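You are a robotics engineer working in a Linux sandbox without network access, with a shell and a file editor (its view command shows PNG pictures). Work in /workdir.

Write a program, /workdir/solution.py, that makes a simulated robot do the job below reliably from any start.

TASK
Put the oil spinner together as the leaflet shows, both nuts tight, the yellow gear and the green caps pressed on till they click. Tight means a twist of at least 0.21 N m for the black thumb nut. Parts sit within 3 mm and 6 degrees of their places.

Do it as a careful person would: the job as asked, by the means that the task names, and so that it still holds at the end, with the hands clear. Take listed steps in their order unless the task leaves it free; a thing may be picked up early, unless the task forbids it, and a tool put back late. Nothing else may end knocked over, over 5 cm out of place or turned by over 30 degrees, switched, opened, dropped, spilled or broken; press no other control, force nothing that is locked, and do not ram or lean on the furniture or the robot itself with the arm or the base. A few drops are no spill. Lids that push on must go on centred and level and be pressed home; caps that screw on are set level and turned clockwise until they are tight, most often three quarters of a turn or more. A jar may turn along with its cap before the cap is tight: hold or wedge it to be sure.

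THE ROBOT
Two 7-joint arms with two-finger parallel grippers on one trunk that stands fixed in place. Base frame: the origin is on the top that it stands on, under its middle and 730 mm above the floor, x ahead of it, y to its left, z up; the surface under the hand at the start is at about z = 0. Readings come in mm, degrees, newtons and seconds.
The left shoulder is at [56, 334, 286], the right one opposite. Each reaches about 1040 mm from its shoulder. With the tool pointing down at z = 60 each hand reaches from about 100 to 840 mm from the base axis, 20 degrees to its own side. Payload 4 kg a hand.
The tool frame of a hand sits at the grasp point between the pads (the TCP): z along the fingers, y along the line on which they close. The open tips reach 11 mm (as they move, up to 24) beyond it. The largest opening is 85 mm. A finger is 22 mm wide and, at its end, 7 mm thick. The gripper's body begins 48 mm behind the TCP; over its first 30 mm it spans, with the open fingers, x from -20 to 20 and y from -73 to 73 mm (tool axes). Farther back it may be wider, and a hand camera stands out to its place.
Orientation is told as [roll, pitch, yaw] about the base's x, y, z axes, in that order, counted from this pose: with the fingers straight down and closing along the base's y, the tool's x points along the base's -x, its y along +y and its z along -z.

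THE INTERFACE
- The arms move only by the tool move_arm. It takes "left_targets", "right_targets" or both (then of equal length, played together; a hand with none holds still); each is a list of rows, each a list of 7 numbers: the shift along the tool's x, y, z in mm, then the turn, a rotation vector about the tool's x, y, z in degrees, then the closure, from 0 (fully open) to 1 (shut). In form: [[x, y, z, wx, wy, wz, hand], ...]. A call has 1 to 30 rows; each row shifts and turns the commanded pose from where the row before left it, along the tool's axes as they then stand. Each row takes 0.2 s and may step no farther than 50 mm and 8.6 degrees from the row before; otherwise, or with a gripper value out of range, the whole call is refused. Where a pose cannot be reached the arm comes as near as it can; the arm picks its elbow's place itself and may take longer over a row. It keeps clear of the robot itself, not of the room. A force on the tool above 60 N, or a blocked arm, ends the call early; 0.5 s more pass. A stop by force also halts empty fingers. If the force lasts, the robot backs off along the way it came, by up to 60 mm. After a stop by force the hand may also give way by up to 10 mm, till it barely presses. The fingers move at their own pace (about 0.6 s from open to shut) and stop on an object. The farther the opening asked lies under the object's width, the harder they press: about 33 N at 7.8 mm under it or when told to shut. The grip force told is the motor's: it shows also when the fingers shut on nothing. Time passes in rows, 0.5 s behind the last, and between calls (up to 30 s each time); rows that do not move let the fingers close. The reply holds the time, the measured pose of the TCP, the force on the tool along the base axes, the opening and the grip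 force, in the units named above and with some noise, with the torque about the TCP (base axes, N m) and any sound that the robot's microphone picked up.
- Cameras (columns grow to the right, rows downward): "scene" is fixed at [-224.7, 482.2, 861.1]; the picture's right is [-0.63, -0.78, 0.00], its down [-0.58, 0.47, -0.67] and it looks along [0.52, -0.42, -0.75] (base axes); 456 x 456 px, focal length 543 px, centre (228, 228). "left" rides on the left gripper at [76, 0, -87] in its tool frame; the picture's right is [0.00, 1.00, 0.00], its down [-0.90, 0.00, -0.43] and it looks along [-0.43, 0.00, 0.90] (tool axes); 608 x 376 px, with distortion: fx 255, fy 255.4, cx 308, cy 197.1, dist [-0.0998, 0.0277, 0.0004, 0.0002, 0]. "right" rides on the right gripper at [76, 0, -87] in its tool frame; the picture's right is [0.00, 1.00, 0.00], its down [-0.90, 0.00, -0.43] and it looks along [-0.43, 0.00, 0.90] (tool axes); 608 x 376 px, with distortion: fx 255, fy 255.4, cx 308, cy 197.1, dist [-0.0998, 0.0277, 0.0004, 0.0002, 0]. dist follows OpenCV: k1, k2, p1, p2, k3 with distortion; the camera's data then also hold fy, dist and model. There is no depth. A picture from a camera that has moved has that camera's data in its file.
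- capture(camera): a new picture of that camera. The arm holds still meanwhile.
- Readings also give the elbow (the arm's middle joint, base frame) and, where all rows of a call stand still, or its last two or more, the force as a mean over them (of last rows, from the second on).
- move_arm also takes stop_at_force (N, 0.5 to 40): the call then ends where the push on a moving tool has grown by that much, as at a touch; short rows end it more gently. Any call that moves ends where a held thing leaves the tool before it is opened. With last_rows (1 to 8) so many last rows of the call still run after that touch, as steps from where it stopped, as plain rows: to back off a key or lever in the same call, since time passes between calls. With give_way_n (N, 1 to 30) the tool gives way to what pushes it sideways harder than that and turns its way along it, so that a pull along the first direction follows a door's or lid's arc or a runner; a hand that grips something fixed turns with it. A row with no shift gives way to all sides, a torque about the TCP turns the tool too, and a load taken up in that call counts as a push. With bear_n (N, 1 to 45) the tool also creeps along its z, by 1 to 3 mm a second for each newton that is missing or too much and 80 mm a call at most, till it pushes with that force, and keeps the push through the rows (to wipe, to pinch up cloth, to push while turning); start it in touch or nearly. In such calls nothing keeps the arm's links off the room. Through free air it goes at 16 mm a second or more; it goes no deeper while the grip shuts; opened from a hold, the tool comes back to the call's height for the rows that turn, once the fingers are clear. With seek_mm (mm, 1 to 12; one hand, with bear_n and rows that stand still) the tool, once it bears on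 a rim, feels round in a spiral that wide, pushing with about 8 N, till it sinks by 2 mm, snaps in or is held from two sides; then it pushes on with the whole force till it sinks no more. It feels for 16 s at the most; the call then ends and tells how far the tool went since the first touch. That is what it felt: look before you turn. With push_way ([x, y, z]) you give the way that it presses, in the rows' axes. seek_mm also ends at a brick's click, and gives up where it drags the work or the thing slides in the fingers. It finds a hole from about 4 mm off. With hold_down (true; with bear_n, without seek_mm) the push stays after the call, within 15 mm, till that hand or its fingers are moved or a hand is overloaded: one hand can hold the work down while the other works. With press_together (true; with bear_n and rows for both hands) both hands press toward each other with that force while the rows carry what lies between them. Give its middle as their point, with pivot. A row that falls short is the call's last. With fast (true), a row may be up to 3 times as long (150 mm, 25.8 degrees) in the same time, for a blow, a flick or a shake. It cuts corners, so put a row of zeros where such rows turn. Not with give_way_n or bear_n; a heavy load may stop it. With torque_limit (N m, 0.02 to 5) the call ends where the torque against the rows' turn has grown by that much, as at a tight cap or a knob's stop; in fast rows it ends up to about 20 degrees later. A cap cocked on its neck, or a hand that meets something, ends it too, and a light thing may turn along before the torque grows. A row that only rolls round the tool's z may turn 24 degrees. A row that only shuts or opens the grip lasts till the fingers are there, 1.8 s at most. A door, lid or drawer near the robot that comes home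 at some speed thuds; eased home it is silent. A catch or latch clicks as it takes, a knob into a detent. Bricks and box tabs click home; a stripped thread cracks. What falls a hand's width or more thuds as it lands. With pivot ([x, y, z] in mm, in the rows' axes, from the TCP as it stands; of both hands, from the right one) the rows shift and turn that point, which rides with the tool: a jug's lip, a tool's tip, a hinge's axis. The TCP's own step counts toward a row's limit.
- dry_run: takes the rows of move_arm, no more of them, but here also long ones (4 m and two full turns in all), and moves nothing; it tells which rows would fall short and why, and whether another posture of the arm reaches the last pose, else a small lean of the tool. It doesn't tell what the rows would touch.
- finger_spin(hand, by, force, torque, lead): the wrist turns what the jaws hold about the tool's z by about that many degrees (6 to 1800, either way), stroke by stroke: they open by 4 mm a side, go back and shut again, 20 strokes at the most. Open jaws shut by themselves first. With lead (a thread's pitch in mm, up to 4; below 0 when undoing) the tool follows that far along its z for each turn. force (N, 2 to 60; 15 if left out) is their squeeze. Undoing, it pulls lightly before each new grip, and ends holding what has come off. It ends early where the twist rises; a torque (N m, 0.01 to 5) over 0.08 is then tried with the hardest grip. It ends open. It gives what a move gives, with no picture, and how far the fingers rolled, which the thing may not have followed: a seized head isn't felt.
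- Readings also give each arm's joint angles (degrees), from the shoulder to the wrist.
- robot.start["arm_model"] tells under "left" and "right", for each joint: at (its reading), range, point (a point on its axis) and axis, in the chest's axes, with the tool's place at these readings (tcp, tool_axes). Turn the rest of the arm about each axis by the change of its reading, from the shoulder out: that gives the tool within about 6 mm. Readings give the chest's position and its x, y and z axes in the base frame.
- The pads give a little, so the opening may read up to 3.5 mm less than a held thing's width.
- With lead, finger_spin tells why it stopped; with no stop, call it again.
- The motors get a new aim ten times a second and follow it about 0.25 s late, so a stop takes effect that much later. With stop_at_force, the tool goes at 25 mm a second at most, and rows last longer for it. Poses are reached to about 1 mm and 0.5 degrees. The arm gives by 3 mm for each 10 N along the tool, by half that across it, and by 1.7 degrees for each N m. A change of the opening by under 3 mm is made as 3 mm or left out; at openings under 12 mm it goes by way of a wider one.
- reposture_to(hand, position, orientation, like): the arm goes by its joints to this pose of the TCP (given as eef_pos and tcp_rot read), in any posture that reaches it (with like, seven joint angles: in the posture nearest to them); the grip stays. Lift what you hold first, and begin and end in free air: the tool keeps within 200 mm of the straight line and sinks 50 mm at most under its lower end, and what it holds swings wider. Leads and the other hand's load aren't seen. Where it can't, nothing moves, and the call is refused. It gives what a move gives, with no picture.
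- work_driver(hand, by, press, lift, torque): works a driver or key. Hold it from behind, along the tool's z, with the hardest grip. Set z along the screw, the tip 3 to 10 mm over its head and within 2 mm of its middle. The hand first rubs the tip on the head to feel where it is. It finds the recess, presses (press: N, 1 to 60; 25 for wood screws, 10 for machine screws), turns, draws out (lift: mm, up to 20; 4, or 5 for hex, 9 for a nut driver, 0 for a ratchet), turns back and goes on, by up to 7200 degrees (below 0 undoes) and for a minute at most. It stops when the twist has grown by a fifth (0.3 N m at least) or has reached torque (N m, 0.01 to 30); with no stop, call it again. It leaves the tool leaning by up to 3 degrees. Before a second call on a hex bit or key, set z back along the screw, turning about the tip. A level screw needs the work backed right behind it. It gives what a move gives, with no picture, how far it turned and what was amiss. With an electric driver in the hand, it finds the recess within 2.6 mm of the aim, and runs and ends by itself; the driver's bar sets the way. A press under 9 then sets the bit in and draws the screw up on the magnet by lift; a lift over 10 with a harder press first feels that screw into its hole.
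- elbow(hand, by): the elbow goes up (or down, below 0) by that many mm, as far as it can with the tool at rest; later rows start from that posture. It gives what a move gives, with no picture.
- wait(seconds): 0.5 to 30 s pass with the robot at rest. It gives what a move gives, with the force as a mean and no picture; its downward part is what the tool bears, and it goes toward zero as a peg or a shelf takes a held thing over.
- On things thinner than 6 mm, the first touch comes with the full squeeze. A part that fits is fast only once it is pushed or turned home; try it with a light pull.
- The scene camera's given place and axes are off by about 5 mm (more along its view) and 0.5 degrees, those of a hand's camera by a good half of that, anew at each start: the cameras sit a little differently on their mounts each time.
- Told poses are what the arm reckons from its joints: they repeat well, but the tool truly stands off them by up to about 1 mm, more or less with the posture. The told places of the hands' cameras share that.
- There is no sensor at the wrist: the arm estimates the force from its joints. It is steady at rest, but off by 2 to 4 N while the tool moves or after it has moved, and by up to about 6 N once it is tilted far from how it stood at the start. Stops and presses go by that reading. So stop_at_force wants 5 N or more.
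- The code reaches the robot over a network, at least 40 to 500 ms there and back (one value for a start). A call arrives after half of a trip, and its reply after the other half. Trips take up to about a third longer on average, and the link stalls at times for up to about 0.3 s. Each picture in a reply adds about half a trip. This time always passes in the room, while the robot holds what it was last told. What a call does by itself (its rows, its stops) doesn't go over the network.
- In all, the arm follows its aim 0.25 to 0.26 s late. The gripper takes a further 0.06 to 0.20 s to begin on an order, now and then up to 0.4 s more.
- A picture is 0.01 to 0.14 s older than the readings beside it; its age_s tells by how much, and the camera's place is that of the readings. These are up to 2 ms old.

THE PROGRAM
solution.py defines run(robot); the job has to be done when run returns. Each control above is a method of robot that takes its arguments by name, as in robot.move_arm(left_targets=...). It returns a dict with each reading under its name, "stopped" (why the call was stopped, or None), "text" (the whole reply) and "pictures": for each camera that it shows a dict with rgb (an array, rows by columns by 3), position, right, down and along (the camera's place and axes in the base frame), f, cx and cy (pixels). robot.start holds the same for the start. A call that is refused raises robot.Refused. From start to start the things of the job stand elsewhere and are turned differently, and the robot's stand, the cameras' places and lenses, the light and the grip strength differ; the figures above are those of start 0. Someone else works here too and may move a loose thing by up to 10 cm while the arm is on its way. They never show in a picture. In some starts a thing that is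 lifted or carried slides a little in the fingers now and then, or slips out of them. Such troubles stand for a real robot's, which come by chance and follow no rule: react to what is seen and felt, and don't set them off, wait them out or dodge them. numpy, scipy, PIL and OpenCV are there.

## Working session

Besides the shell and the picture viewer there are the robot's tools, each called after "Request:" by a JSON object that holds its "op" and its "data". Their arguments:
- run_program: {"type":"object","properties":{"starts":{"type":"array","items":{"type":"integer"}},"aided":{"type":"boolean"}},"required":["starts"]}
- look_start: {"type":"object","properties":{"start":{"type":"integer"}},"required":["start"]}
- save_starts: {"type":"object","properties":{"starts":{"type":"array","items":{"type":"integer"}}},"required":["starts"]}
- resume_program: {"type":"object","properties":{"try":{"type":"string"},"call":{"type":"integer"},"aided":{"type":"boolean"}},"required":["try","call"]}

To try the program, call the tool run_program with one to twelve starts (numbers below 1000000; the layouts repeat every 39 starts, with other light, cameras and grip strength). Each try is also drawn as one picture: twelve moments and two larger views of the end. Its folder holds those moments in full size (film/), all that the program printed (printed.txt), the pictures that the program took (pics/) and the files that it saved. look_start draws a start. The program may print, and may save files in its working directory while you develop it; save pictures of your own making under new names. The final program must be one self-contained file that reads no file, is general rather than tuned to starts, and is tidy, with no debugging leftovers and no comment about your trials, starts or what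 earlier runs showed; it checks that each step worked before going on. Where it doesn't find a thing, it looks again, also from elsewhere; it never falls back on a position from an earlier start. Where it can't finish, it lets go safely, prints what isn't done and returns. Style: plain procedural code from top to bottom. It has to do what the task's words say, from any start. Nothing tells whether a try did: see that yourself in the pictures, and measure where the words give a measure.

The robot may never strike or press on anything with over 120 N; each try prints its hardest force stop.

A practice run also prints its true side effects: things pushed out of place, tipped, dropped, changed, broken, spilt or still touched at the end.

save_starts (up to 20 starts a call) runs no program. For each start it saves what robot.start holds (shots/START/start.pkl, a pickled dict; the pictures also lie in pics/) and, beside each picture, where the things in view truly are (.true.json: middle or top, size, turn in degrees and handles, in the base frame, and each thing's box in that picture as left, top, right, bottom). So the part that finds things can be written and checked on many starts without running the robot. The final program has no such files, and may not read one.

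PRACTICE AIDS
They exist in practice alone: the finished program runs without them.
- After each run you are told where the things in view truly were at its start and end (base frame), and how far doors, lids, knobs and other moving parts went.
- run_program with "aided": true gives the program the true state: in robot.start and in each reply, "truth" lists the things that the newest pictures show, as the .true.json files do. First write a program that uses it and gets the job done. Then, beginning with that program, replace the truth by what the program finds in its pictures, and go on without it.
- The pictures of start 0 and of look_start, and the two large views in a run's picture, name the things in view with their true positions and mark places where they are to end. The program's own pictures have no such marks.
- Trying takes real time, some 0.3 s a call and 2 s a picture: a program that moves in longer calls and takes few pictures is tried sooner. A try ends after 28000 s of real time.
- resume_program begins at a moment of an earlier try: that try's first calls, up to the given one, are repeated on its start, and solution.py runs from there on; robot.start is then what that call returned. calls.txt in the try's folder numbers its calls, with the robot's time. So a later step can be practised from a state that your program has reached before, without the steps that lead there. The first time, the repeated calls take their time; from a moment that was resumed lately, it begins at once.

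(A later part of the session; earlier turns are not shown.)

```bash
cd /workdir; cat src/p3*.py; 
```

```text
# ---------------------------------------------------------------- finding parts in pictures

# Colours as logarithms relative to the table's: lightness, red over green, green over blue; then their spreads.
COLOURS = dict(
    table=((-0.03, 0.0, 0.0), (0.33, 0.06, 0.085)), blue=((0.3, -0.62, -0.38), (0.6, 0.22, 0.14)),
    red=((0.1, 0.48, -0.04), (0.4, 0.18, 0.15)), orange=((0.35, 0.24, 0.44), (0.4, 0.17, 0.32)),
    yellow=((0.3, -0.09, 0.6), (0.5, 0.15, 0.42)), green=((0.15, -0.66, 0.3), (0.5, 0.26, 0.24)),
    black=((-0.45, -0.21, -0.17), (0.55, 0.08, 0.11)), white=((0.8, -0.22, -0.16), (0.42, 0.09, 0.11)),
    steel=((0.4, -0.22, -0.19), (0.9, 0.09, 0.13)))

# How a part looks from above: its colour, the height of that face, its half length and half width or its radii.
FACES = dict(base=("blue", 14, 138, 54), bridge=("blue", 12, 137, 16), lid=("white", 9, 72, 18),
             basket=("steel", 46, 55, 0), tub=("steel", 74, 70, 0), pad=("red", 10, 28, 11),
             crank=("orange", 12, 32, 0), white=("white", 12, 18, 4), bush=("yellow", 9, 11, 4),
             yellow=("yellow", 14, 11, 0), nut=("black", 14, 14, 0), cap=("green", 12, 8, 0))
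LONG = ("base", "bridge")
RIMMED = ("tub", "basket", "lid")
LARGE = LONG + RIMMED


def tints(logs):
    return logs @ np.array([[1 / 3, 1, 0], [1 / 3, -1, 1], [1 / 3, 0, -1]], np.float32)


def table_colour(view):
    """The commonest colour, as logarithms, where a picture shows known table or the table before the shoulders."""
    points = map_points(0, 5)
    known = state["table"][2::5, 2::5].copy()
    for hand in HANDS:
        known |= np.linalg.norm(points - ready_pose(hand, 0)[:3, 3] * [0.7, 1, 0], axis=-1) < 190
    points = points[known & in_picture(view, project(view, points))]
    points = points[~hidden_by_robot(view, points)]
    if len(points) < 50:
        return np.log([115.0, 95.0, 80.0])
    logs = np.log(sample(view["image"], project(view, points)[None])[0] + 8)
    colour = np.median(logs[tints(logs)[:, 1] >= np.percentile(tints(logs)[:, 1], 40)], 0)
    for _ in range(4):
        weight = np.exp(-0.5 * ((tints(logs - colour) / [0.35, 0.07, 0.07]) ** 2).sum(1))
        colour = weight @ logs / weight.sum()
    return colour


def relative_tints(view):
    """A picture's tints relative to the table's nearby. Shade darkens the table, and cools both of its ratios alike."""
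    whole = tints(np.log(view["image"] + 8))
    small = cv2.resize(whole, None, fx=0.25, fy=0.25, interpolation=cv2.INTER_AREA)
    field = tints(table_colour(view)).astype(np.float32)
    light, redness, warmth = np.moveaxis(small - field, -1, 0)
    table = ((light + 0.3) / 1.0) ** 4 + ((redness - 0.65 * warmth) / 0.06) ** 2 + ((warmth - 0.02) / 0.2) ** 4 < 1
    table = cv2.erode(table.astype(np.float32), np.ones((3, 3)))[..., None]
    for blur, inertia in ((10, 0.002), (3, 0.05)):
        field = (cv2.GaussianBlur(small * table, (0, 0), blur) + inertia * field) / (
            cv2.GaussianBlur(table, (0, 0), blur)[..., None] + inertia)
    return whole - cv2.resize(field, whole.shape[1::-1])


def likeness(view, colour):
    """For each pixel, from 0 to 1, how well it matches a colour; in glaring light a colour may fade toward white."""
    if "tints" not in view:
        view["tints"] = relative_tints(view)
    if colour not in view:
        middle, spread = np.array(COLOURS[colour], np.float32)
        glare = np.clip((view["image"].max(-1, keepdims=True) - 215) / 25, 0, 1)
        to_white = (COLOURS["white"][0] - middle) * [0, 1, 1] * (colour != "table")
        miss = np.min([(((view["tints"] - middle - fade * to_white) / spread / (1 - fade * [0, 0.6, 0.6])) ** 2).sum(-1)
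                       for fade in (0 * glare, 0.3 * glare, 0.6 * glare)], 0)
        view[colour] = (1 / (1 + miss ** 3 / 12)).astype(np.float32)
        if colour != "table":
            view[colour] *= 1 - likeness(view, "table")
    return view[colour]


def likeness_in_any_light(view, colour):
    """The same in deep shade or full glare: a strong colour's hue matches it, however dark or bright it is."""
    white, brightest = np.array(COLOURS["white"][0][1:]), view["image"].max(-1)
    match = np.maximum(likeness(view, colour), brightest < 30 if colour == "black" else brightest > 248)
    if colour in ("black", "white"):
        return match
    ratio = (view["tints"][..., 1:] - white) @ [1, 1j] / ((COLOURS[colour][0][1:] - white) @ [1, 1j])
    return np.maximum(match, (ratio.real > 0.55) & (abs(np.angle(ratio, deg=True)) < 28))


def map_points(z, step=1):
    """The middles of the map's cells, or of blocks of them, at a height."""
    x, y = (low + CELL * (np.arange(size // step) * step + (step - 1) / 2) for low, size in zip(MAP_LOW, MAP_SIZE))
    return np.stack(np.broadcast_arrays(x[:, None], y, z), -1)


def from_above(view, colour, z):
    """A picture's likeness to a colour, laid on the map at a height, and how well each cell is seen."""
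    points, eye = map_points(z, 5), eye_pose(view)[:3, 3]
    pixels = project(view, points)
    slant = np.linalg.norm(points[..., :2] - eye[:2], axis=-1) / (eye[2] - z)
    seen = in_picture(view, pixels, 6) & (slant < 1.5)
    seen[seen] = ~hidden_by_robot(view, points[seen])
    weight = cv2.erode(seen.astype(np.float32), np.ones((3, 3))) * np.exp(-(slant / 0.7) ** 2).astype(np.float32)
    return sample(likeness(view, colour), cv2.resize(pixels, MAP_SIZE[::-1])), cv2.resize(weight, MAP_SIZE[::-1])


def colour_map(views, colour, z):
    total, weights = 0, 0.002
    for view in views:
        match, weight = from_above(view, colour, z)
        total, weights = total + match * weight, weights + weight
    return total / weights


def templates(kind, yaw, cell):
    """Averaging kernels for a part's face and for a band around it."""
    _, _, outer, second = FACES[kind]
    span = np.arange(-int((outer + 22) / cell), int((outer + 22) / cell) + 1) * cell
    x, y = np.tensordot(turn("z", -yaw)[:2, :2], np.meshgrid(span, span, indexing="ij"), 1)
    out = np.maximum(abs(x) - outer, abs(y) - second) if kind in LONG else np.hypot(x, y) - outer
    face = (out < 0) & (kind in LONG or np.hypot(x, y) >= second)
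    return [mask.astype(np.float32) / mask.sum() for mask in (face, (out > 3) & (out < 13))]


def candidates(views, kind, floor, allowed):
    """The few poses on a floor where the pictures' colours suit a part best, each with its match from 0 to 1."""
    colour, height = FACES[kind][:2]
    step = 2 if kind in LONG else 1
    own, table = (colour_map(views, name, floor + height)[::step, ::step] for name in (colour, "table"))
    around, power = 1 - own, 3
    if floor == 0:
        around, power = around * (0.25 + 0.75 * table), 1
        own = np.maximum(own, 0.3 * (1 - table)) * cv2.dilate(allowed.astype(np.uint8), disc(4))[::step, ::step]
    yaws = range(0, 180, 4) if kind in LONG else [0]
    scores = np.array([cv2.filter2D(own, -1, face) * cv2.filter2D(around, -1, band) ** power
                       for face, band in (templates(kind, yaw, CELL * step) for yaw in yaws)])
    best, found = scores.max(0) * allowed[::step, ::step], []
    while len(found) < 3 and best.max() > 0.12:
        i, j = np.unravel_index(best.argmax(), best.shape)
        x, y = MAP_LOW + CELL * step * np.array([i, j])
        found.append((float(best[i, j]), level_pose(x, y, floor, yaws[scores[:, i, j].argmax()])))
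        cv2.circle(best, (int(j), int(i)), int((FACES[kind][2] + 10) / CELL / step), 0, -1)
    return found


def colour_at(views, colour, pose, points, match=likeness):
    """How well points of a part match a colour, on average over the pictures that show them."""
    points, values = carry(pose, points), [0.0]
    for view in views:
        pixels = project(view, points)
        seen = in_picture(view, pixels) & ~hidden_by_hand(view, points)
        values += list(sample(match(view, colour), pixels[None])[0, seen])
    return sum(values) / max(len(values) - 1, 1)


def has_its_colour(views, thing):
    """Whether a part's colour shows where its body should be, or the lid's black hub; steel has none of its own."""
    kind = thing["kind"]
    if kind in ("base", "tub", "basket"):
        return True
    body, colour, least = (SHAPES[kind][1], "black", 0.5) if kind == "lid" else (SHAPES[kind][0], FACES[kind][0], 0.2)
    radius, height = body.get("r") or body["half"][1], body["z1"] if kind == "lid" else (body["z0"] + body["z1"]) / 2
    points = [turn("z", angle) @ [0.7 * radius, 0, height] for angle in range(0, 360, 20)]
    return colour_at(views, colour, thing["pose"], points, likeness_in_any_light) > least


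def turned_to_handle(view, pose):
    """The crank wheel's pose, turned so that its black handle lies where the picture shows it."""
    poses = [pose @ level_pose(0, 0, 0, yaw) for yaw in range(0, 360, 6)]
    match = np.array([colour_at([view], "black", turned, [(HANDLE_X, 0, z) for z in (15, 22, 30, 38)]) for turned in poses])
    return poses[sum(np.roll(match, shift) for shift in range(-2, 3)).argmax()]


def right_way_round(views, kind, pose):
    """A long part's pose or its reverse: whichever has the spindle, or the outer axle, where the plain blue is broken."""
    x, z = (SPINDLE_X, 40) if kind == "base" else (CRANK_X, 16)
    poses = [pose, pose @ level_pose(0, 0, 0, 180)]
    points = np.array([carry(either, box_points((x - 8, -7, z), (x + 8, 7, z), 1.5)) for either in poses])
    spread = np.zeros(2)
    for view in views:
        pixels = project(view, points)
        if in_picture(view, pixels).all() and not hidden_by_hand(view, np.vstack(points)).any():
            spread += np.log(sample(view["image"], pixels) + 8).std(1).sum(1)
    return poses[spread.argmax()]


def steepest(views, pose, count=3):
    """The pictures that show a place most nearly from above."""
    point = pose[:3, 3][None] + 10 * UP
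    views = [view for view in views if in_picture(view, project(view, point), 12)[0] and not hidden_by_hand(view, point)[0]]
    return sorted(views, key=lambda view: apart(eye_pose(view), pose))[:count]


def shows_hole(view, pose):
    """From 0 to 1, how dark a small part's middle is: that tells the bush from the gear of the same colour."""
    spots = carry(pose, [(0, 0, 11), (7, 0, 11), (-7, 0, 11), (0, 7, 11), (0, -7, 11)])
    middle, *ring = np.log(sample(view["image"], project(view, spots)[None])[0, :, 0] + 8)
    return float(np.clip((np.mean(ring) - middle) / 0.3, 0, 1))


def confirm(views, kind, pose):
    """Fits a part's edges near a pose, in each picture by itself; gives the mean support and pose."""
    fits = []
    for view in steepest(views, pose):
        thing = dict(kind=kind, pose=pose)
        search_fit([view], thing, 8)
        refine_fit([view], [thing])
        if kind == "crank":
            thing["pose"] = turned_to_handle(view, thing["pose"])
            refine_fit([view], [thing])
        if kind in ("bush", "yellow"):
            thing["support"] *= 1 - 0.5 * abs(shows_hole(view, thing["pose"]) - (kind == "bush"))
        fits.append(thing)
    fits = sorted(fits, key=lambda fit: -fit["support"])[:2]
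    if not fits:
        return 0.0, pose
    pose = make_pose(np.mean([fit["pose"][:3, 3] for fit in fits], 0), fits[0]["pose"][:3, :3])
    if kind in LONG:
        pose = right_way_round(steepest(views, pose, 4), kind, pose)
    return np.mean([fit["support"] for fit in fits]), pose


def under_robot(radius=62):
    mask = np.zeros(MAP_SIZE, np.uint8)
    for foot in robot_feet():
        cv2.circle(mask, [int(index) for index in cells(foot)[::-1]], int(radius / CELL), 1, -1)
    return mask > 0


def floors():
    """The table and the parts' wide flat tops: each height, with the cells where another part's middle may lie."""
    heights = np.where((state["clutter"] < WALL) & ~under_robot(), 0, -1).astype(np.float32)
    for thing in things:
        if not (the("base") if thing["step"] else thing)["lost"]:
            draw_part(heights, thing["kind"], thing["pose"])
    found, heights = [], np.round(heights)
    for floor in np.unique(heights[heights >= 0]):
        flat = cv2.erode((heights == floor).astype(np.uint8), disc(4))
        _, labels, stats, _ = cv2.connectedComponentsWithStats(flat)
        wide = (stats[:, cv2.CC_STAT_AREA] * CELL ** 2 > 1200)[labels] & (flat > 0)
        if wide.any():
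            found.append((float(floor), wide))
    return found


def matches(views, kind, places):
    """The likely poses of a part on some floors, the best first, each with a score from 0 to 1."""
    found = [(match, pose, allowed) for floor, allowed in places for match, pose in candidates(views, kind, floor, allowed)]
    scored = []
    for match, pose, allowed in sorted(found, key=lambda entry: -entry[0])[:5]:
        support, fitted = confirm(views, kind, pose)
        edges = np.clip((support - 0.25) / 0.35, 0, 1) * allowed[cells(fitted[:3, 3])]
        scored.append((match * max(edges, 0.3), fitted if edges > 0.3 else make_pose(pose[:3, 3], fitted[:3, :3])))
    return sorted(scored, key=lambda entry: -entry[0])


def edge_planes(view, points):
    """For points in space: how clear an edge a picture shows there, and the normal of its plane through the eye."""
    logs, eye = np.log(view["image"] + 25), eye_pose(view)
    dx, dy = (cv2.Sobel(logs, -1, *order) / 8 for order in ((1, 0), (0, 1)))
    xx, xy, yy = (cv2.GaussianBlur((a * b).sum(-1), (0, 0), 1.5) for a, b in ((dx, dx), (dx, dy), (dy, dy)))
    angle, clear = 0.5 * np.arctan2(2 * xy, xx - yy), np.hypot(2 * xy, xx - yy) / (xx + yy + 0.001)
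    pixels = project(view, points)
    seen = in_picture(view, pixels)
    column, row = np.round(pixels * seen[:, None]).astype(int).T
    along = np.stack([-np.sin(angle), np.cos(angle), 0 * angle], -1)[row, column] @ eye[:3, :3].T
    normals = unit(np.cross(along, points - eye[:3, 3]))
    return np.where(seen, clear[row, column], 0.3).astype(np.float32), normals.astype(np.float32)


def rim_poses(views, kind, place):
    """The poses at which a large round part's rim meets most edges, at any height and lean in the space round a place."""
    radius, top, cell, size = SHAPES[kind][0]["r"], SHAPES[kind][0]["z1"], 4.0, np.array([70, 70, 54])
    low, border = np.append(place[:2] - cell * size[:2] / 2, 10.0), int(radius / cell) + 1
    points = low + cell * (np.indices(size + 2 * border).reshape(3, -1).T - border)
    planes = [edge_planes(view, points) for view in views]
    tangents = np.array([turn("z", yaw) @ turn("y", slope)[:, 0] for slope in range(0, 70, 15)
                         for yaw in range(0, 360 if slope else 180, 15 if slope < 40 else 30)], np.float32)
    fields = [(80 * sum(clear * np.maximum(0, 1 - (normals @ tangent / 0.3) ** 2) for clear, normals in planes))
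              .astype(np.uint8).reshape(size + 2 * border) for tangent in tangents]
    leans = [turn("z", yaw) @ turn("y", lean) for lean in range(0, 70, 10)
             for yaw in np.linspace(0, 360, 1 + int(0.55 * lean), endpoint=False)]
    best, which = np.zeros(size, np.uint16), np.zeros(size, int)
    for number, axes in enumerate(leans):
        score = np.zeros(size, np.uint16)
        for angle in range(0, 360, 12):
            out, along, _ = (axes @ turn("z", angle)).T
            corner = np.round(radius * out / cell).astype(int) + border
            score += fields[abs(tangents @ along).argmax()][tuple(map(slice, corner, corner + size))]
        score *= low[2] + cell * np.arange(size[2]) > top * axes[2, 2] - radius * axes[2, 0] - 10
        which[score > best], best = number, np.maximum(best, score)
    poses = []
    while len(poses) < 12:
        index = np.array(np.unravel_index(best.argmax(), size))
        axes = leans[which[tuple(index)]]
        poses.append(make_pose(low + cell * index - top * axes[:, 2], axes))
        best[tuple(map(slice, np.maximum(index - 3, 0), index + 4))] = 0
    return [pose for pose in poses if has_its_colour(views, dict(kind=kind, pose=pose))]


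def how_it_lies(views, kind, pose):
    """Fits a part to views round a place: upright, fallen over, or propped on something."""
    def best_fit(starts, spread):
        trials = [dict(kind=kind, pose=start, trial=True) for start in starts]
        for trial in trials:
            fit_near(views, trial, 8, np.array([FREE, FREE, *spread, FREE]), (3, 2, 1.5, 1, 1))
        return max(trials, key=lambda trial: trial["evidence"])

    def rests(leans):
        yaws = yaw_of(pose) + np.arange(0, 360, 180 if kind in LONG else 30)
        return [rest_pose(kind, pose[:3, 3], yaw, lean) for lean in leans for yaw in yaws[:1 if lean == 180 else None]]

    upright = [pose, pose @ level_pose(0, 0, 0, 180)] if kind == "bridge" else [pose]
    best = best_fit(upright + rests(RESTS.get(kind, ())), (1, FIXED, FIXED))
    if best["support"] < (0.75 if kind in LARGE else 0.55) and kind != "base":
        leans = dict(bridge=(4, -4, 8, -8, 14, -14), crank=()).get(kind, (15, 35))
        propped = rim_poses(views, kind, pose[:3, 3]) if kind in RIMMED else rests(leans)
        loose = best_fit([best["pose"], pose] + propped, (6, 8, 8))
        alike = kind not in RIMMED or (lean_of(loose["pose"]) < 6 and abs(loose["pose"] - best["pose"])[:3, 3].max() < 8)
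        best = loose if loose["support"] > best["support"] + (0.08 if alike else 0.02) else best
    found = best["pose"]
    if lean_of(found) < (2.5 if kind in LARGE else 8):
        height = pose[2, 3] if abs(found[2, 3] - pose[2, 3]) < (5 if kind in RIMMED else 3) else found[2, 3]
        best["pose"] = level_pose(*found[:2, 3], height, yaw_of(found))
    elif kind not in TURNED:
        downhill = np.degrees(np.arctan2(found[1, 2], found[0, 2]))
        best["pose"] = make_pose(found[:3, 3], turn("z", downhill) @ turn("y", lean_of(found)))
    return best


def table_outline(bare):
    """The cells within the outline of the larger patches of bare table, and of the hands' ready places."""
    _, labels, stats, _ = cv2.connectedComponentsWithStats(bare.astype(np.uint8))
    areas = stats[:, cv2.CC_STAT_AREA] * (np.arange(len(stats)) > 0)
    room = (areas > 0.25 * areas.max())[labels]
    for _ in range(4):    # the table's edges are straight: what sticks out over them is wall or floor
        room[:int(np.percentile(room.argmax(0)[room.any(0)], 20))] = False
        room = np.rot90(room)
    room = np.ascontiguousarray(room, np.uint8)
    for hand in HANDS:
        cv2.circle(room, [int(index) for index in cells(ready_pose(hand, 0)[:3, 3])[::-1]], int(140 / CELL), 1, -1)
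    return cv2.erode(cv2.fillConvexPoly(room, cv2.convexHull(cv2.findNonZero(room)), 1), disc(8)) > 0


def map_clutter(views):
    """Marks the bare table. What else stands on it counts as higher the wider it is; all beyond it as a wall.

    Something big may also be tall right up to its edge, so the hands keep off it where they can.
    """
    points = map_points(0, 5)
    votes, seen, ever_bare = np.zeros(MAP_SIZE, np.float32), np.zeros(MAP_SIZE, np.float32), np.zeros(MAP_SIZE, bool)
    for view in views:
        if "bare" not in view:
            match, view["weight"] = from_above(view, "table", 0)
            bare = cv2.morphologyEx((match > 0.5).astype(np.uint8), cv2.MORPH_CLOSE, disc(2))
            view["bare"] = (cv2.morphologyEx(bare, cv2.MORPH_OPEN, disc(8)) > 0) & (view["weight"] > 0.015)
        behind = np.zeros(points.shape[:2], np.uint8)
        for thing in things:
            near = (view["weight"][2::5, 2::5] > 0) & (np.linalg.norm(points - thing["pose"][:3, 3], axis=-1) < 330)
            behind[near] |= hidden_by(SHAPES[thing["kind"]], thing["pose"], points[near], eye_pose(view)[:3, 3], 12)
        behind = np.kron(behind, np.ones((5, 5), np.uint8)) > 0
        votes += view["weight"] * np.select([view["bare"], behind], [1.0, 0.01], -0.6)
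        seen += view["weight"]
        ever_bare |= view["bare"]
    other_things = ((votes <= 0) | (seen < 0.015)) & ~under_robot()
    other_things = cv2.morphologyEx(other_things.astype(np.uint8), cv2.MORPH_OPEN, disc(6))
    inside = cv2.distanceTransform(other_things, cv2.DIST_L2, 5) * CELL
    room = table_outline(ever_bare & (votes > 0))
    state["clutter"] = np.select([~room, inside > 0], [WALL, np.minimum(60 + 1.8 * inside, TALLEST)]).astype(np.float32)
    state["table"] = room & (inside == 0) & ~under_robot()
    state["big things"] = cv2.dilate(np.float32(TALLEST - 5) * (inside > 40), disc(50))
```

```bash
cd /workdir; cat src/p4*.py src/p6*.py
```

```text
# ---------------------------------------------------------------- choosing the hand, the hold and the place

GRIPS = {    # the width between the pads; the heights over the part's underside of the finger tips and of the held band's top
    "pad": (56, 1.5, 10), "tub": (3, 52, 74), "bush": (22, 1.5, 10), "basket": (8, 70, 100), "lid": (32, 12, 26),
    "bridge": (32, 1.5, 12), "nut": (30, 4, 16), "yellow": (22, 3, 11.5), "white": (34, 1.5, 12),
    "crank": (62, 1.5, 12), "cap": (16, 4, 14)}
PEGS = dict(bridge=[(WHITE_X, 8), (CRANK_X, 8)], crank=[(HANDLE_X, 13.6)])    # where along the part, and how thick
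TUB_WALL, HOVER, ENTRY = 69.3, 50.0, 55.0
SLANTS = (20, -20, 30, -30, 40, -40, 50, -50)
ALL_TURNS = tuple(range(0, 360, 15))
SIGHT = np.linspace([10, 0, -5], [76, 0, -137], 20)    # the line from a held part to the camera when that hovers over it


def make_hold(price, tips, axes, width, play=7.0):
    """A hold, from the finger tips' place and the tool's axes in the part's frame; the open fingers leave some play."""
    in_hand = np.linalg.inv(make_pose(tips - finger_reach(width) * axes[:, 2], axes))
    return dict(price=price, in_hand=in_hand, width=width, open=width + 2 * play, slack=0.0, entry=0 * UP)


def holds(kind, tilts):
    """The plain holds of a standing part."""
    width, tip, _ = GRIPS[kind]
    offsets = dict(tub=[(0, TUB_WALL), (0, -TUB_WALL)], bridge=[(x, 0) for x in (0, -30, 30, -60, 60, -85, 85)])
    yaws = dict(bridge=(0, 180), crank=(0, 180, 30, -30, 150, -150, 55, -55, 125, -125))
    return [make_hold(abs(tilt) / 2.5 + abs(x) / 6 + abs(np.sin(np.radians(yaw))),
                      np.array([x, y, tip + 11 * abs(np.sin(np.radians(tilt)))]), tool_axes(yaw, tilt), width,
                      10.0 if width < 10 else 7.0)
            for tilt, (x, y), yaw in product(tilts, offsets.get(kind, [(0, 0)]), yaws.get(kind, [0]))]


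def seat_holds(kind):
    """The holds with which a part can be put on."""
    return holds(kind, (0,) if kind in ("bridge", "nut") + PRESSED else (0, 8, -8))


def turning_holds(kind, lean, goal):
    """The holds that bring a part from one lean to another; each covers as much of it as the floor allows."""
    if not tipped(kind, lean):
        return [dict(hold, price=hold["price"] / 2, in_hand=hold["in_hand"] @ level_pose(0, 0, 0, spin))
                for hold in holds(kind, (0, 15, -15, 30, -30)) for spin in ([0] if kind in TURNED else [0, 180])]
    width, low, high = GRIPS[kind]
    band, tips = np.linspace(low, high, 12)[:, None] * UP, box_points((-12, 0, low - 12), (12, 0, high + 12), 0.7)
    rests, found = [rest_pose(kind, 0 * UP, 0, angle) for angle in (lean, goal)], []
    for yaw, tilt in product((0, 180), range(-40, 61, 10)):
        axes, after = turn("y", -lean) @ tool_axes(yaw, tilt), tilt + (lean - goal) * (1 if yaw else -1)
        clear = np.min([carry(rest, tips + x * axes[:, 0])[:, 2] for rest in rests for x in (-11, 11)], 0) > 1.3
        on_pad = (band - tips[:, None]) @ axes
        cover = clear * np.clip(np.minimum(11 - abs(on_pad[..., 0]), -on_pad[..., 2]), 0, 4).mean(1)
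        if -42 < after < 62 and cover.max() > 0.3:
            found.append(make_hold(2 / cover.max() + (abs(tilt) + abs(after)) / 20, tips[cover.argmax()], axes, width))
    return found


def end_holds(kind, lean):
    """The holds of a small part that lies on its side, by its two ends."""
    length = part_points(kind)[:, 2].max()
    return [make_hold(3 + abs(tilt) / 5, np.array([GRIPS[kind][0] / 2 - 3 - abs(tilt) / 5, 0, length / 2]),
                      turn("y", -lean) @ tool_axes(yaw, tilt), length + abs(lean - 90) / 5)
            for yaw, tilt in product((90, -90), (0,) + SLANTS) if 80 < lean < 115 and length < 30]


def peg_holds(kind):
    """The holds of a standing part by an axle or a handle."""
    return [make_hold(6 + abs(x) / 6 + abs(tilt) / 2.5, np.array([x, 0, 16 + abs(tilt) / 5]), tool_axes(yaw, tilt), width)
            for (x, width), yaw, tilt in product(PEGS.get(kind, []), ALL_TURNS, (0, 20, -20, 35, -35))]


def cramped(choices):
    """Some holds varied for a tight place: off the part's middle, higher up, with less play and nearer to the robot."""
    return [dict(hold, price=hold["price"] + 5 + abs(x) + z, in_hand=shifted(hold["in_hand"], x, 0, z),
                 open=max(hold["width"] + 7, 13), slack=1.0)
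            for hold, x, z in product(choices, (0, -6, 6), (0, 3))]


def askew(thing, choices):
    """Some holds varied for a small part that lies against something: by its rim, or turned so that they must pull it round."""
    middle = make_pose(middle_of(thing["kind"], thing["pose"]))
    turns = {yaw: np.linalg.inv(thing["pose"]) @ middle @ level_pose(0, 0, 0, yaw) @ np.linalg.inv(middle) @ thing["pose"]
             for yaw in (0, 25, -25)}
    return [dict(hold, price=hold["price"] + 5 + abs(x) + abs(yaw) / 4, open=hold["width"] + 7 + abs(yaw) / 4, slack=1.0,
                 in_hand=shifted(hold["in_hand"], x) @ turns[yaw])
            for hold, x, yaw in product(choices, (0, -6, 6, -11, 11), turns) if thing["kind"] not in LARGE]


def rate_tools(hand, tools, width, rise, room, slack=0.0):
    """The cost of tool poses that are entered from so far above: for crowding and for a strained arm."""
    points, cost = hand_points(round(width)), np.full(len(tools), np.inf)
    good = reachable(hand, tools, points, slack) & reachable(hand, shifted(tools, z=rise), points, slack)
    if good.any():
        joints = postures(hand, tools[good])[0]
        strain = abs(joints[:, 6]) / 200 + np.maximum(0, abs(joints[:, 3] - 85) - 50) / 8
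        strain += np.maximum(0, abs(joints[:, 6]) - 162) + np.maximum(0, abs(joints[:, 4]) - 50) / 5
        cost[good] = crowding(tools[good], points, room) + strain + state["whim"] * state["dice"].random(good.sum())
        cost[good] += 3 * (headroom(tools[good], points[::3], state["big things"]) < 0)
    return cost


def view_pose(hand, point, yaw, aside=51.0):
    """The tool pose, nearest to a yaw, that puts the camera so far aside of a point and lets it see what is under it."""
    yaws, heights = yaw + np.array(ALL_TURNS), height_map()
    tools = np.array([make_pose(point + (aside - 76) * tool_axes(a)[:, 0], tool_axes(a)) for a in yaws])
    cost = rate_tools(hand, tools, 85, 0, margins(heights)) + abs(wrap(yaws - yaw)) / 12
    for index in np.argsort(cost)[:min(np.isfinite(cost).sum(), 6)]:
        if gets_to(hand, tools[index], hand_points(85), heights):
            return tools[index]
    return None


def rate_hold(hand, kind, pose, hold, room, rise=HOVER, unseen=8.0):
    """The way for a hand to hold a part so at a pose, with its cost; a round part is turned to suit the hand."""
    spins = ALL_TURNS if kind not in TURNED and abs(pose[2, 2]) > 0.99 else [0]
    poses = np.array([pose @ level_pose(0, 0, 0, spin) for spin in spins])
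    tools = poses @ np.linalg.inv(hold["in_hand"])
    cost = rate_tools(hand, tools, hold["open"], rise, room, hold["slack"]) + unseen * (headroom(tools, SIGHT, room[2][0]) < 0)
    return dict(hold, kind=kind, hand=hand, pose=poses[cost.argmin()], cost=cost.min())


def rate_seat(hand, step, hold, room):
    return rate_hold(hand, step["kind"], seat_pose(step), hold, room, step["top"] - step["seat"] + 10, 0.0)


def ways_to_take(kind, pose, choices, room):
    """The ways to take a part with some holds, the cheapest first."""
    ways = [rate_hold(hand, kind, pose, hold, room) for hand, hold in product(HANDS, choices)]
    for way in ways:
        way["cost"] += way["price"] + 0.7 * state[way["hand"]]["parked"]
    return sorted((way for way in ways if np.isfinite(way["cost"])), key=lambda way: way["cost"])


def is_open(way, rise, room):
    """Whether a hold is possible, and a route leads from the hand's ready place to the part held so far above."""
    points = np.vstack([hand_points(round(way["open"])), carry(way["in_hand"], part_points(way["kind"]))])
    return np.isfinite(way["cost"]) and gets_to(
        way["hand"], shifted(way["pose"], z=rise) @ np.linalg.inv(way["in_hand"]), points, room[-1][0])


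def open_ways(thing, choices, room):
    """The cheapest few ways to take a part that a route leads to."""
    ways = ways_to_take(thing["kind"], thing["pose"], choices, room)[:150]
    return list(islice((way for way in ways if is_open(way, 30, room)), 12))


def ways_from_aside(thing, choices, room):
    """The cheapest few ways to take a part from under something: the leaning hand goes down beside it and slides in."""
    spins = ALL_TURNS if thing["kind"] not in TURNED and not fallen(thing["pose"]) else [0]
    near = sorted((part for part in things if part is not thing and apart(part["pose"], thing["pose"]) < 300),
                  key=lambda part: part["kind"] not in LARGE)
    ways = []
    for hold, spin in product(sorted(choices, key=lambda hold: hold["price"]), spins):
        pose, points = thing["pose"] @ level_pose(0, 0, 0, spin), hand_points(round(hold["open"]))
        grasp = pose @ np.linalg.inv(hold["in_hand"])
        entry = -ENTRY * unit(grasp[:3, 2] * [1, 1, 0])
        tools, low = np.array([grasp, shifted(grasp, *entry)]), carry(grasp, points[points[:, 2] > -200]) + UP
        if grasp[2, 2] < -0.96 or headroom(tools[:1], points, state["clutter"])[0] < 0.2:
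            continue
        costs = {hand: rate_tools(hand, tools[1:], hold["open"], HOVER, room, 1.0)[0] + hold["price"]
                 for hand in HANDS if reachable(hand, tools[:1], points, 1.0)[0]}
        if min(costs.values(), default=np.inf) == np.inf or any(
                hidden_by(SHAPES[part["kind"]], part["pose"], low, low + entry, 2).any() for part in near):
            continue
        for hand, cost in costs.items():
            way = dict(hold, kind=thing["kind"], hand=hand, pose=pose, cost=cost, entry=entry)
            if is_open(dict(way, pose=shifted(pose, *entry)), 30, room):
                ways.append(way)
        if len(ways) >= 8:
            break
    return sorted(ways, key=lambda way: way["cost"])


def ways_to_move(thing, room):
    """The ways to take a standing part just to move it: plain ones, else those for a tight place."""
    plain = holds(thing["kind"], (0, 10, -10, 20, -20, 30, -30, 40, -40)) + peg_holds(thing["kind"])
    return open_ways(thing, plain, room) or open_ways(thing, cramped(plain), room)


def way_to_seat(step, pose, room, seat_room):
    """The cheapest way for one hand to take a part from a pose to its seat; its cost is infinite if there is none."""
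    best = dict(cost=np.inf)
    for way in ways_to_take(step["kind"], pose, seat_holds(step["kind"]), room):
        if way["cost"] < best["cost"]:
            seat = rate_seat(way["hand"], step, way, seat_room)
            stretch = max(0, apart(seat["pose"], make_pose(state[way["hand"]]["shoulder"])) - 620)
            cost = way["cost"] + seat["cost"] / 2 + stretch / 12
            if cost < best["cost"] and is_open(way, 30, room) and is_open(seat, step["top"] - step["seat"] + 8, seat_room):
                best = dict(way, cost=cost)
    return best


def free_spots(thing, lean, heights):
    """Poses on the bare table where a part has room at a lean, the nearest and roomiest first."""
    blocked = np.maximum(heights, np.where(state["table"], 0, 5)).astype(np.float32)
    clearance = cv2.distanceTransform((blocked == 0).astype(np.uint8), cv2.DIST_L2, 5) * CELL
    spots = np.argwhere(clearance[::12, ::12] > 30) * 12 * CELL + MAP_LOW
    yaws = range(0, 360, 30) if thing["kind"] in TURNED or lean % 180 else [0]
    poses = np.array([level_pose(x, y, 0, yaw) for (x, y), yaw in product(spots, yaws)]).reshape(-1, 4, 4)
    rest = rest_pose(thing["kind"], 0 * UP, 0, lean)
    outline = carry(rest, part_points(thing["kind"])[::3]) * [1, 1, 0] + 0.5 * UP
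    cost = 3 * crowding(poses, outline, margins(cv2.dilate(blocked, disc(8))))
    cost += np.linalg.norm(poses[:, :2, 3] - thing["pose"][:2, 3], axis=1) / 150
    cost += (200 if fallen(thing["pose"]) else 60) / clearance[cells(poses[:, :3, 3])]
    cost += 2 * under_robot(200)[cells(poses[:, :3, 3])]
    cost += 2 * (headroom(poses, outline, cv2.dilate(state["big things"], disc(50))) < 0)
    for place in state["shunned"]:
        cost[np.linalg.norm(poses[:, :2, 3] - place[:2], axis=1) < 100] = np.inf
    return poses[np.argsort(cost)[:np.isfinite(cost).sum()]] @ rest


def way_to_spot(thing, step, ways, lean=0):
    """One of the ways to hold a part, and a free spot where it can be set down so at a lean and be taken well later."""
    kind, heights = thing["kind"], height_map(thing, len(STEPS))
    room, best, tried = margins(heights), (np.inf, None, None), 0
    seat_room = margins(height_map(thing, STEPS.index(step)))
    takers = [hand for hand in HANDS if any(is_open(rate_seat(hand, step, hold, seat_room),
                                                    step["top"] - step["seat"] + 8, seat_room) for hold in seat_holds(kind))]
    turning = turning_holds(kind, lean, max(lean - 90, 0))
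    for spot in free_spots(thing, lean, heights):
        reach = {hand: np.linalg.norm(spot[:2, 3] - state[hand]["shoulder"][:2]) for hand in HANDS}
        if not any(280 < reach[hand] < 680 for hand in (takers if takers and not lean else HANDS)):
            continue
        for way in ways:
            put = rate_hold(way["hand"], kind, spot, way, room)
            if is_open(put, 25, room):
                later = ways_to_take(kind, put["pose"], turning, room) if lean else [way_to_seat(step, spot, room, seat_room)]
                cost = way["cost"] - ways[0]["cost"] + put["cost"] + min([50] + [next_way["cost"] for next_way in later])
                best = (cost + 0.1 * tried, way, put["pose"]) if cost + 0.1 * tried < best[0] else best
                tried += 1
                break
        if best[0] < 5 + 7 * bool(lean) + 0.3 * tried or tried > 30:
            break
    if best[1] is None:
        raise Trouble(f"there is no free spot for the {NAMES[kind]}")
    return best[1:]


# ---------------------------------------------------------------- looking for the parts

SURVEY_HEIGHT, HIGH_VIEW = 305.0, 280.0
SURE = 0.36    # the least score of a part that counts as found


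def explore(hand, views):
    """Looks down on all of the table on this hand's side, working outward from what is known of it."""
    places = map_points(0)[..., :2]
    own, far = (np.linalg.norm(places - state[name]["shoulder"][:2], axis=-1) for name in (hand, other(hand)))
    untried = (own > 190) & (own < 700)
    wake(hand)
    views += views_from(hand, [ready_pose(hand, yaw) for yaw in (270, 90)])
    while True:
        map_clutter(views)
        room = (state["clutter"] < WALL).astype(np.uint8)
        wanted = np.where(room, 0.5, 0.02 * (cv2.blur(room * 255, (81, 81)) > 0)) * (own < np.minimum(far, 860))
        need = np.max([view["weight"] for view in views], 0) < wanted
        gain = cv2.blur(need.astype(np.float32), (121, 121)) * (untried & state["table"])
        gain *= cv2.distanceTransform(room, cv2.DIST_L2, 5) * CELL > 175
        if gain.max() < 0.2:
            return
        gain /= 1 + np.linalg.norm(places - tool(hand)[:2, 3], axis=-1) / 600
        place = places[np.unravel_index(gain.argmax(), MAP_SIZE)]
        untried &= np.linalg.norm(places - place, axis=-1) > 120
        views += views_from(hand, [view_pose(hand, np.append(place, SURVEY_HEIGHT), yaw_of(tool(hand)))])


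def survey():
    views = []
    for hand in sorted(HANDS, key=lambda hand: state[hand]["parked"]):
        explore(hand, views)
    return views


def find_again(thing, step):
    """Looks for a lost part on its peg, round the place where it was last, and then all over the table."""
    if thing["kind"] in RIMMED and step:
        examine(thing)
    if step and step["kind"] == thing["kind"] and apart(thing["pose"], seat_pose(step)) < (70 if thing["lost"] else 4):
        if not fallen(thing["pose"]) and on_peg(inspect(nearest_hands(thing["pose"])[0], step["x"]), thing, step):
            thing["lost"] = False
    last = thing["pose"]
    for everywhere in (False, True):
        if not thing["lost"]:
            return
        views = survey() if everywhere else views_from(*look_round(last, [HIGH_VIEW]))
        for score, pose in matches(views, thing["kind"], floors())[:4] if views else []:
            if thing["kind"] == "base" and any(part["step"] for part in things) and pose[:2, 0] @ last[:2, 0] < 0:
                pose = pose @ level_pose(0, 0, 0, 180)
            if thing["lost"] and score > (0.04 if everywhere else 0.1):
                place_thing(thing, pose)
                examine(thing, score > SURE)
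        if thing["lost"]:
            place_thing(thing, last)
        if everywhere:
            map_clutter(views)
    if thing["lost"]:
        raise Trouble(f"the {NAMES[thing['kind']]} cannot be found")


def find_parts():
    """Maps the table and finds every part on it."""
    views = survey()
    things.clear()
    for kind in FACES:
        for _ in range(COUNT[kind]):
            score, pose = (matches(views, kind, floors()[:1]) + [(0.0, level_pose(300, 0))])[0]
            things.append(dict(kind=kind, pose=pose, step=None, lost=score < SURE, fast=False))
    for thing in things:
        if thing["lost"]:
            find_again(thing, None)
    map_clutter(views)
    state["mapped"] = True


# ---------------------------------------------------------------- the job

def work_on(step):
    """Tries a step till it is done; each new try starts from free air, with lost parts found and other holds."""
    for attempt in range(8):
        state["whim"] = min(attempt, 4)
        try:
            if attempt:
                recover(step)
            if not state["mapped"]:
                find_parts()
            for thing in things:
                if thing["lost"]:
                    find_again(thing, step)
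            if step is STEPS[0] and attempt < 4:
                clear_base()
            do_step(step)
            return True
        except Trouble as trouble:
            print(f"{NAMES[step['kind']]}: {trouble}")
    return False


def withdraw(step):
    """Lets go of what is held and stands both arms clear."""
    for action in (lambda: recover(step), lambda: park("left"), lambda: park("right")):
        try:
            action()
        except Trouble as trouble:
            print(trouble)


def run(robot):
    things.clear()
    state.update({"robot": robot, "reading": robot.start, "held": None, "heard": "", "inspected by": None,
                  "mapped": False, "clutter": np.zeros(MAP_SIZE, np.float32), "table": np.zeros(MAP_SIZE, bool),
                  "big things": np.zeros(MAP_SIZE, np.float32), "shunned": [], "whim": 0, "dice": np.random.default_rng(0)})
    read_arms()
    left = list(STEPS)
    while left and work_on(left[0]):
        left.pop(0)
    withdraw((left or STEPS)[0])
    print("Not put on: " + ", ".join(NAMES[step["kind"]] for step in left) if left else "The oil spinner is together.")
```

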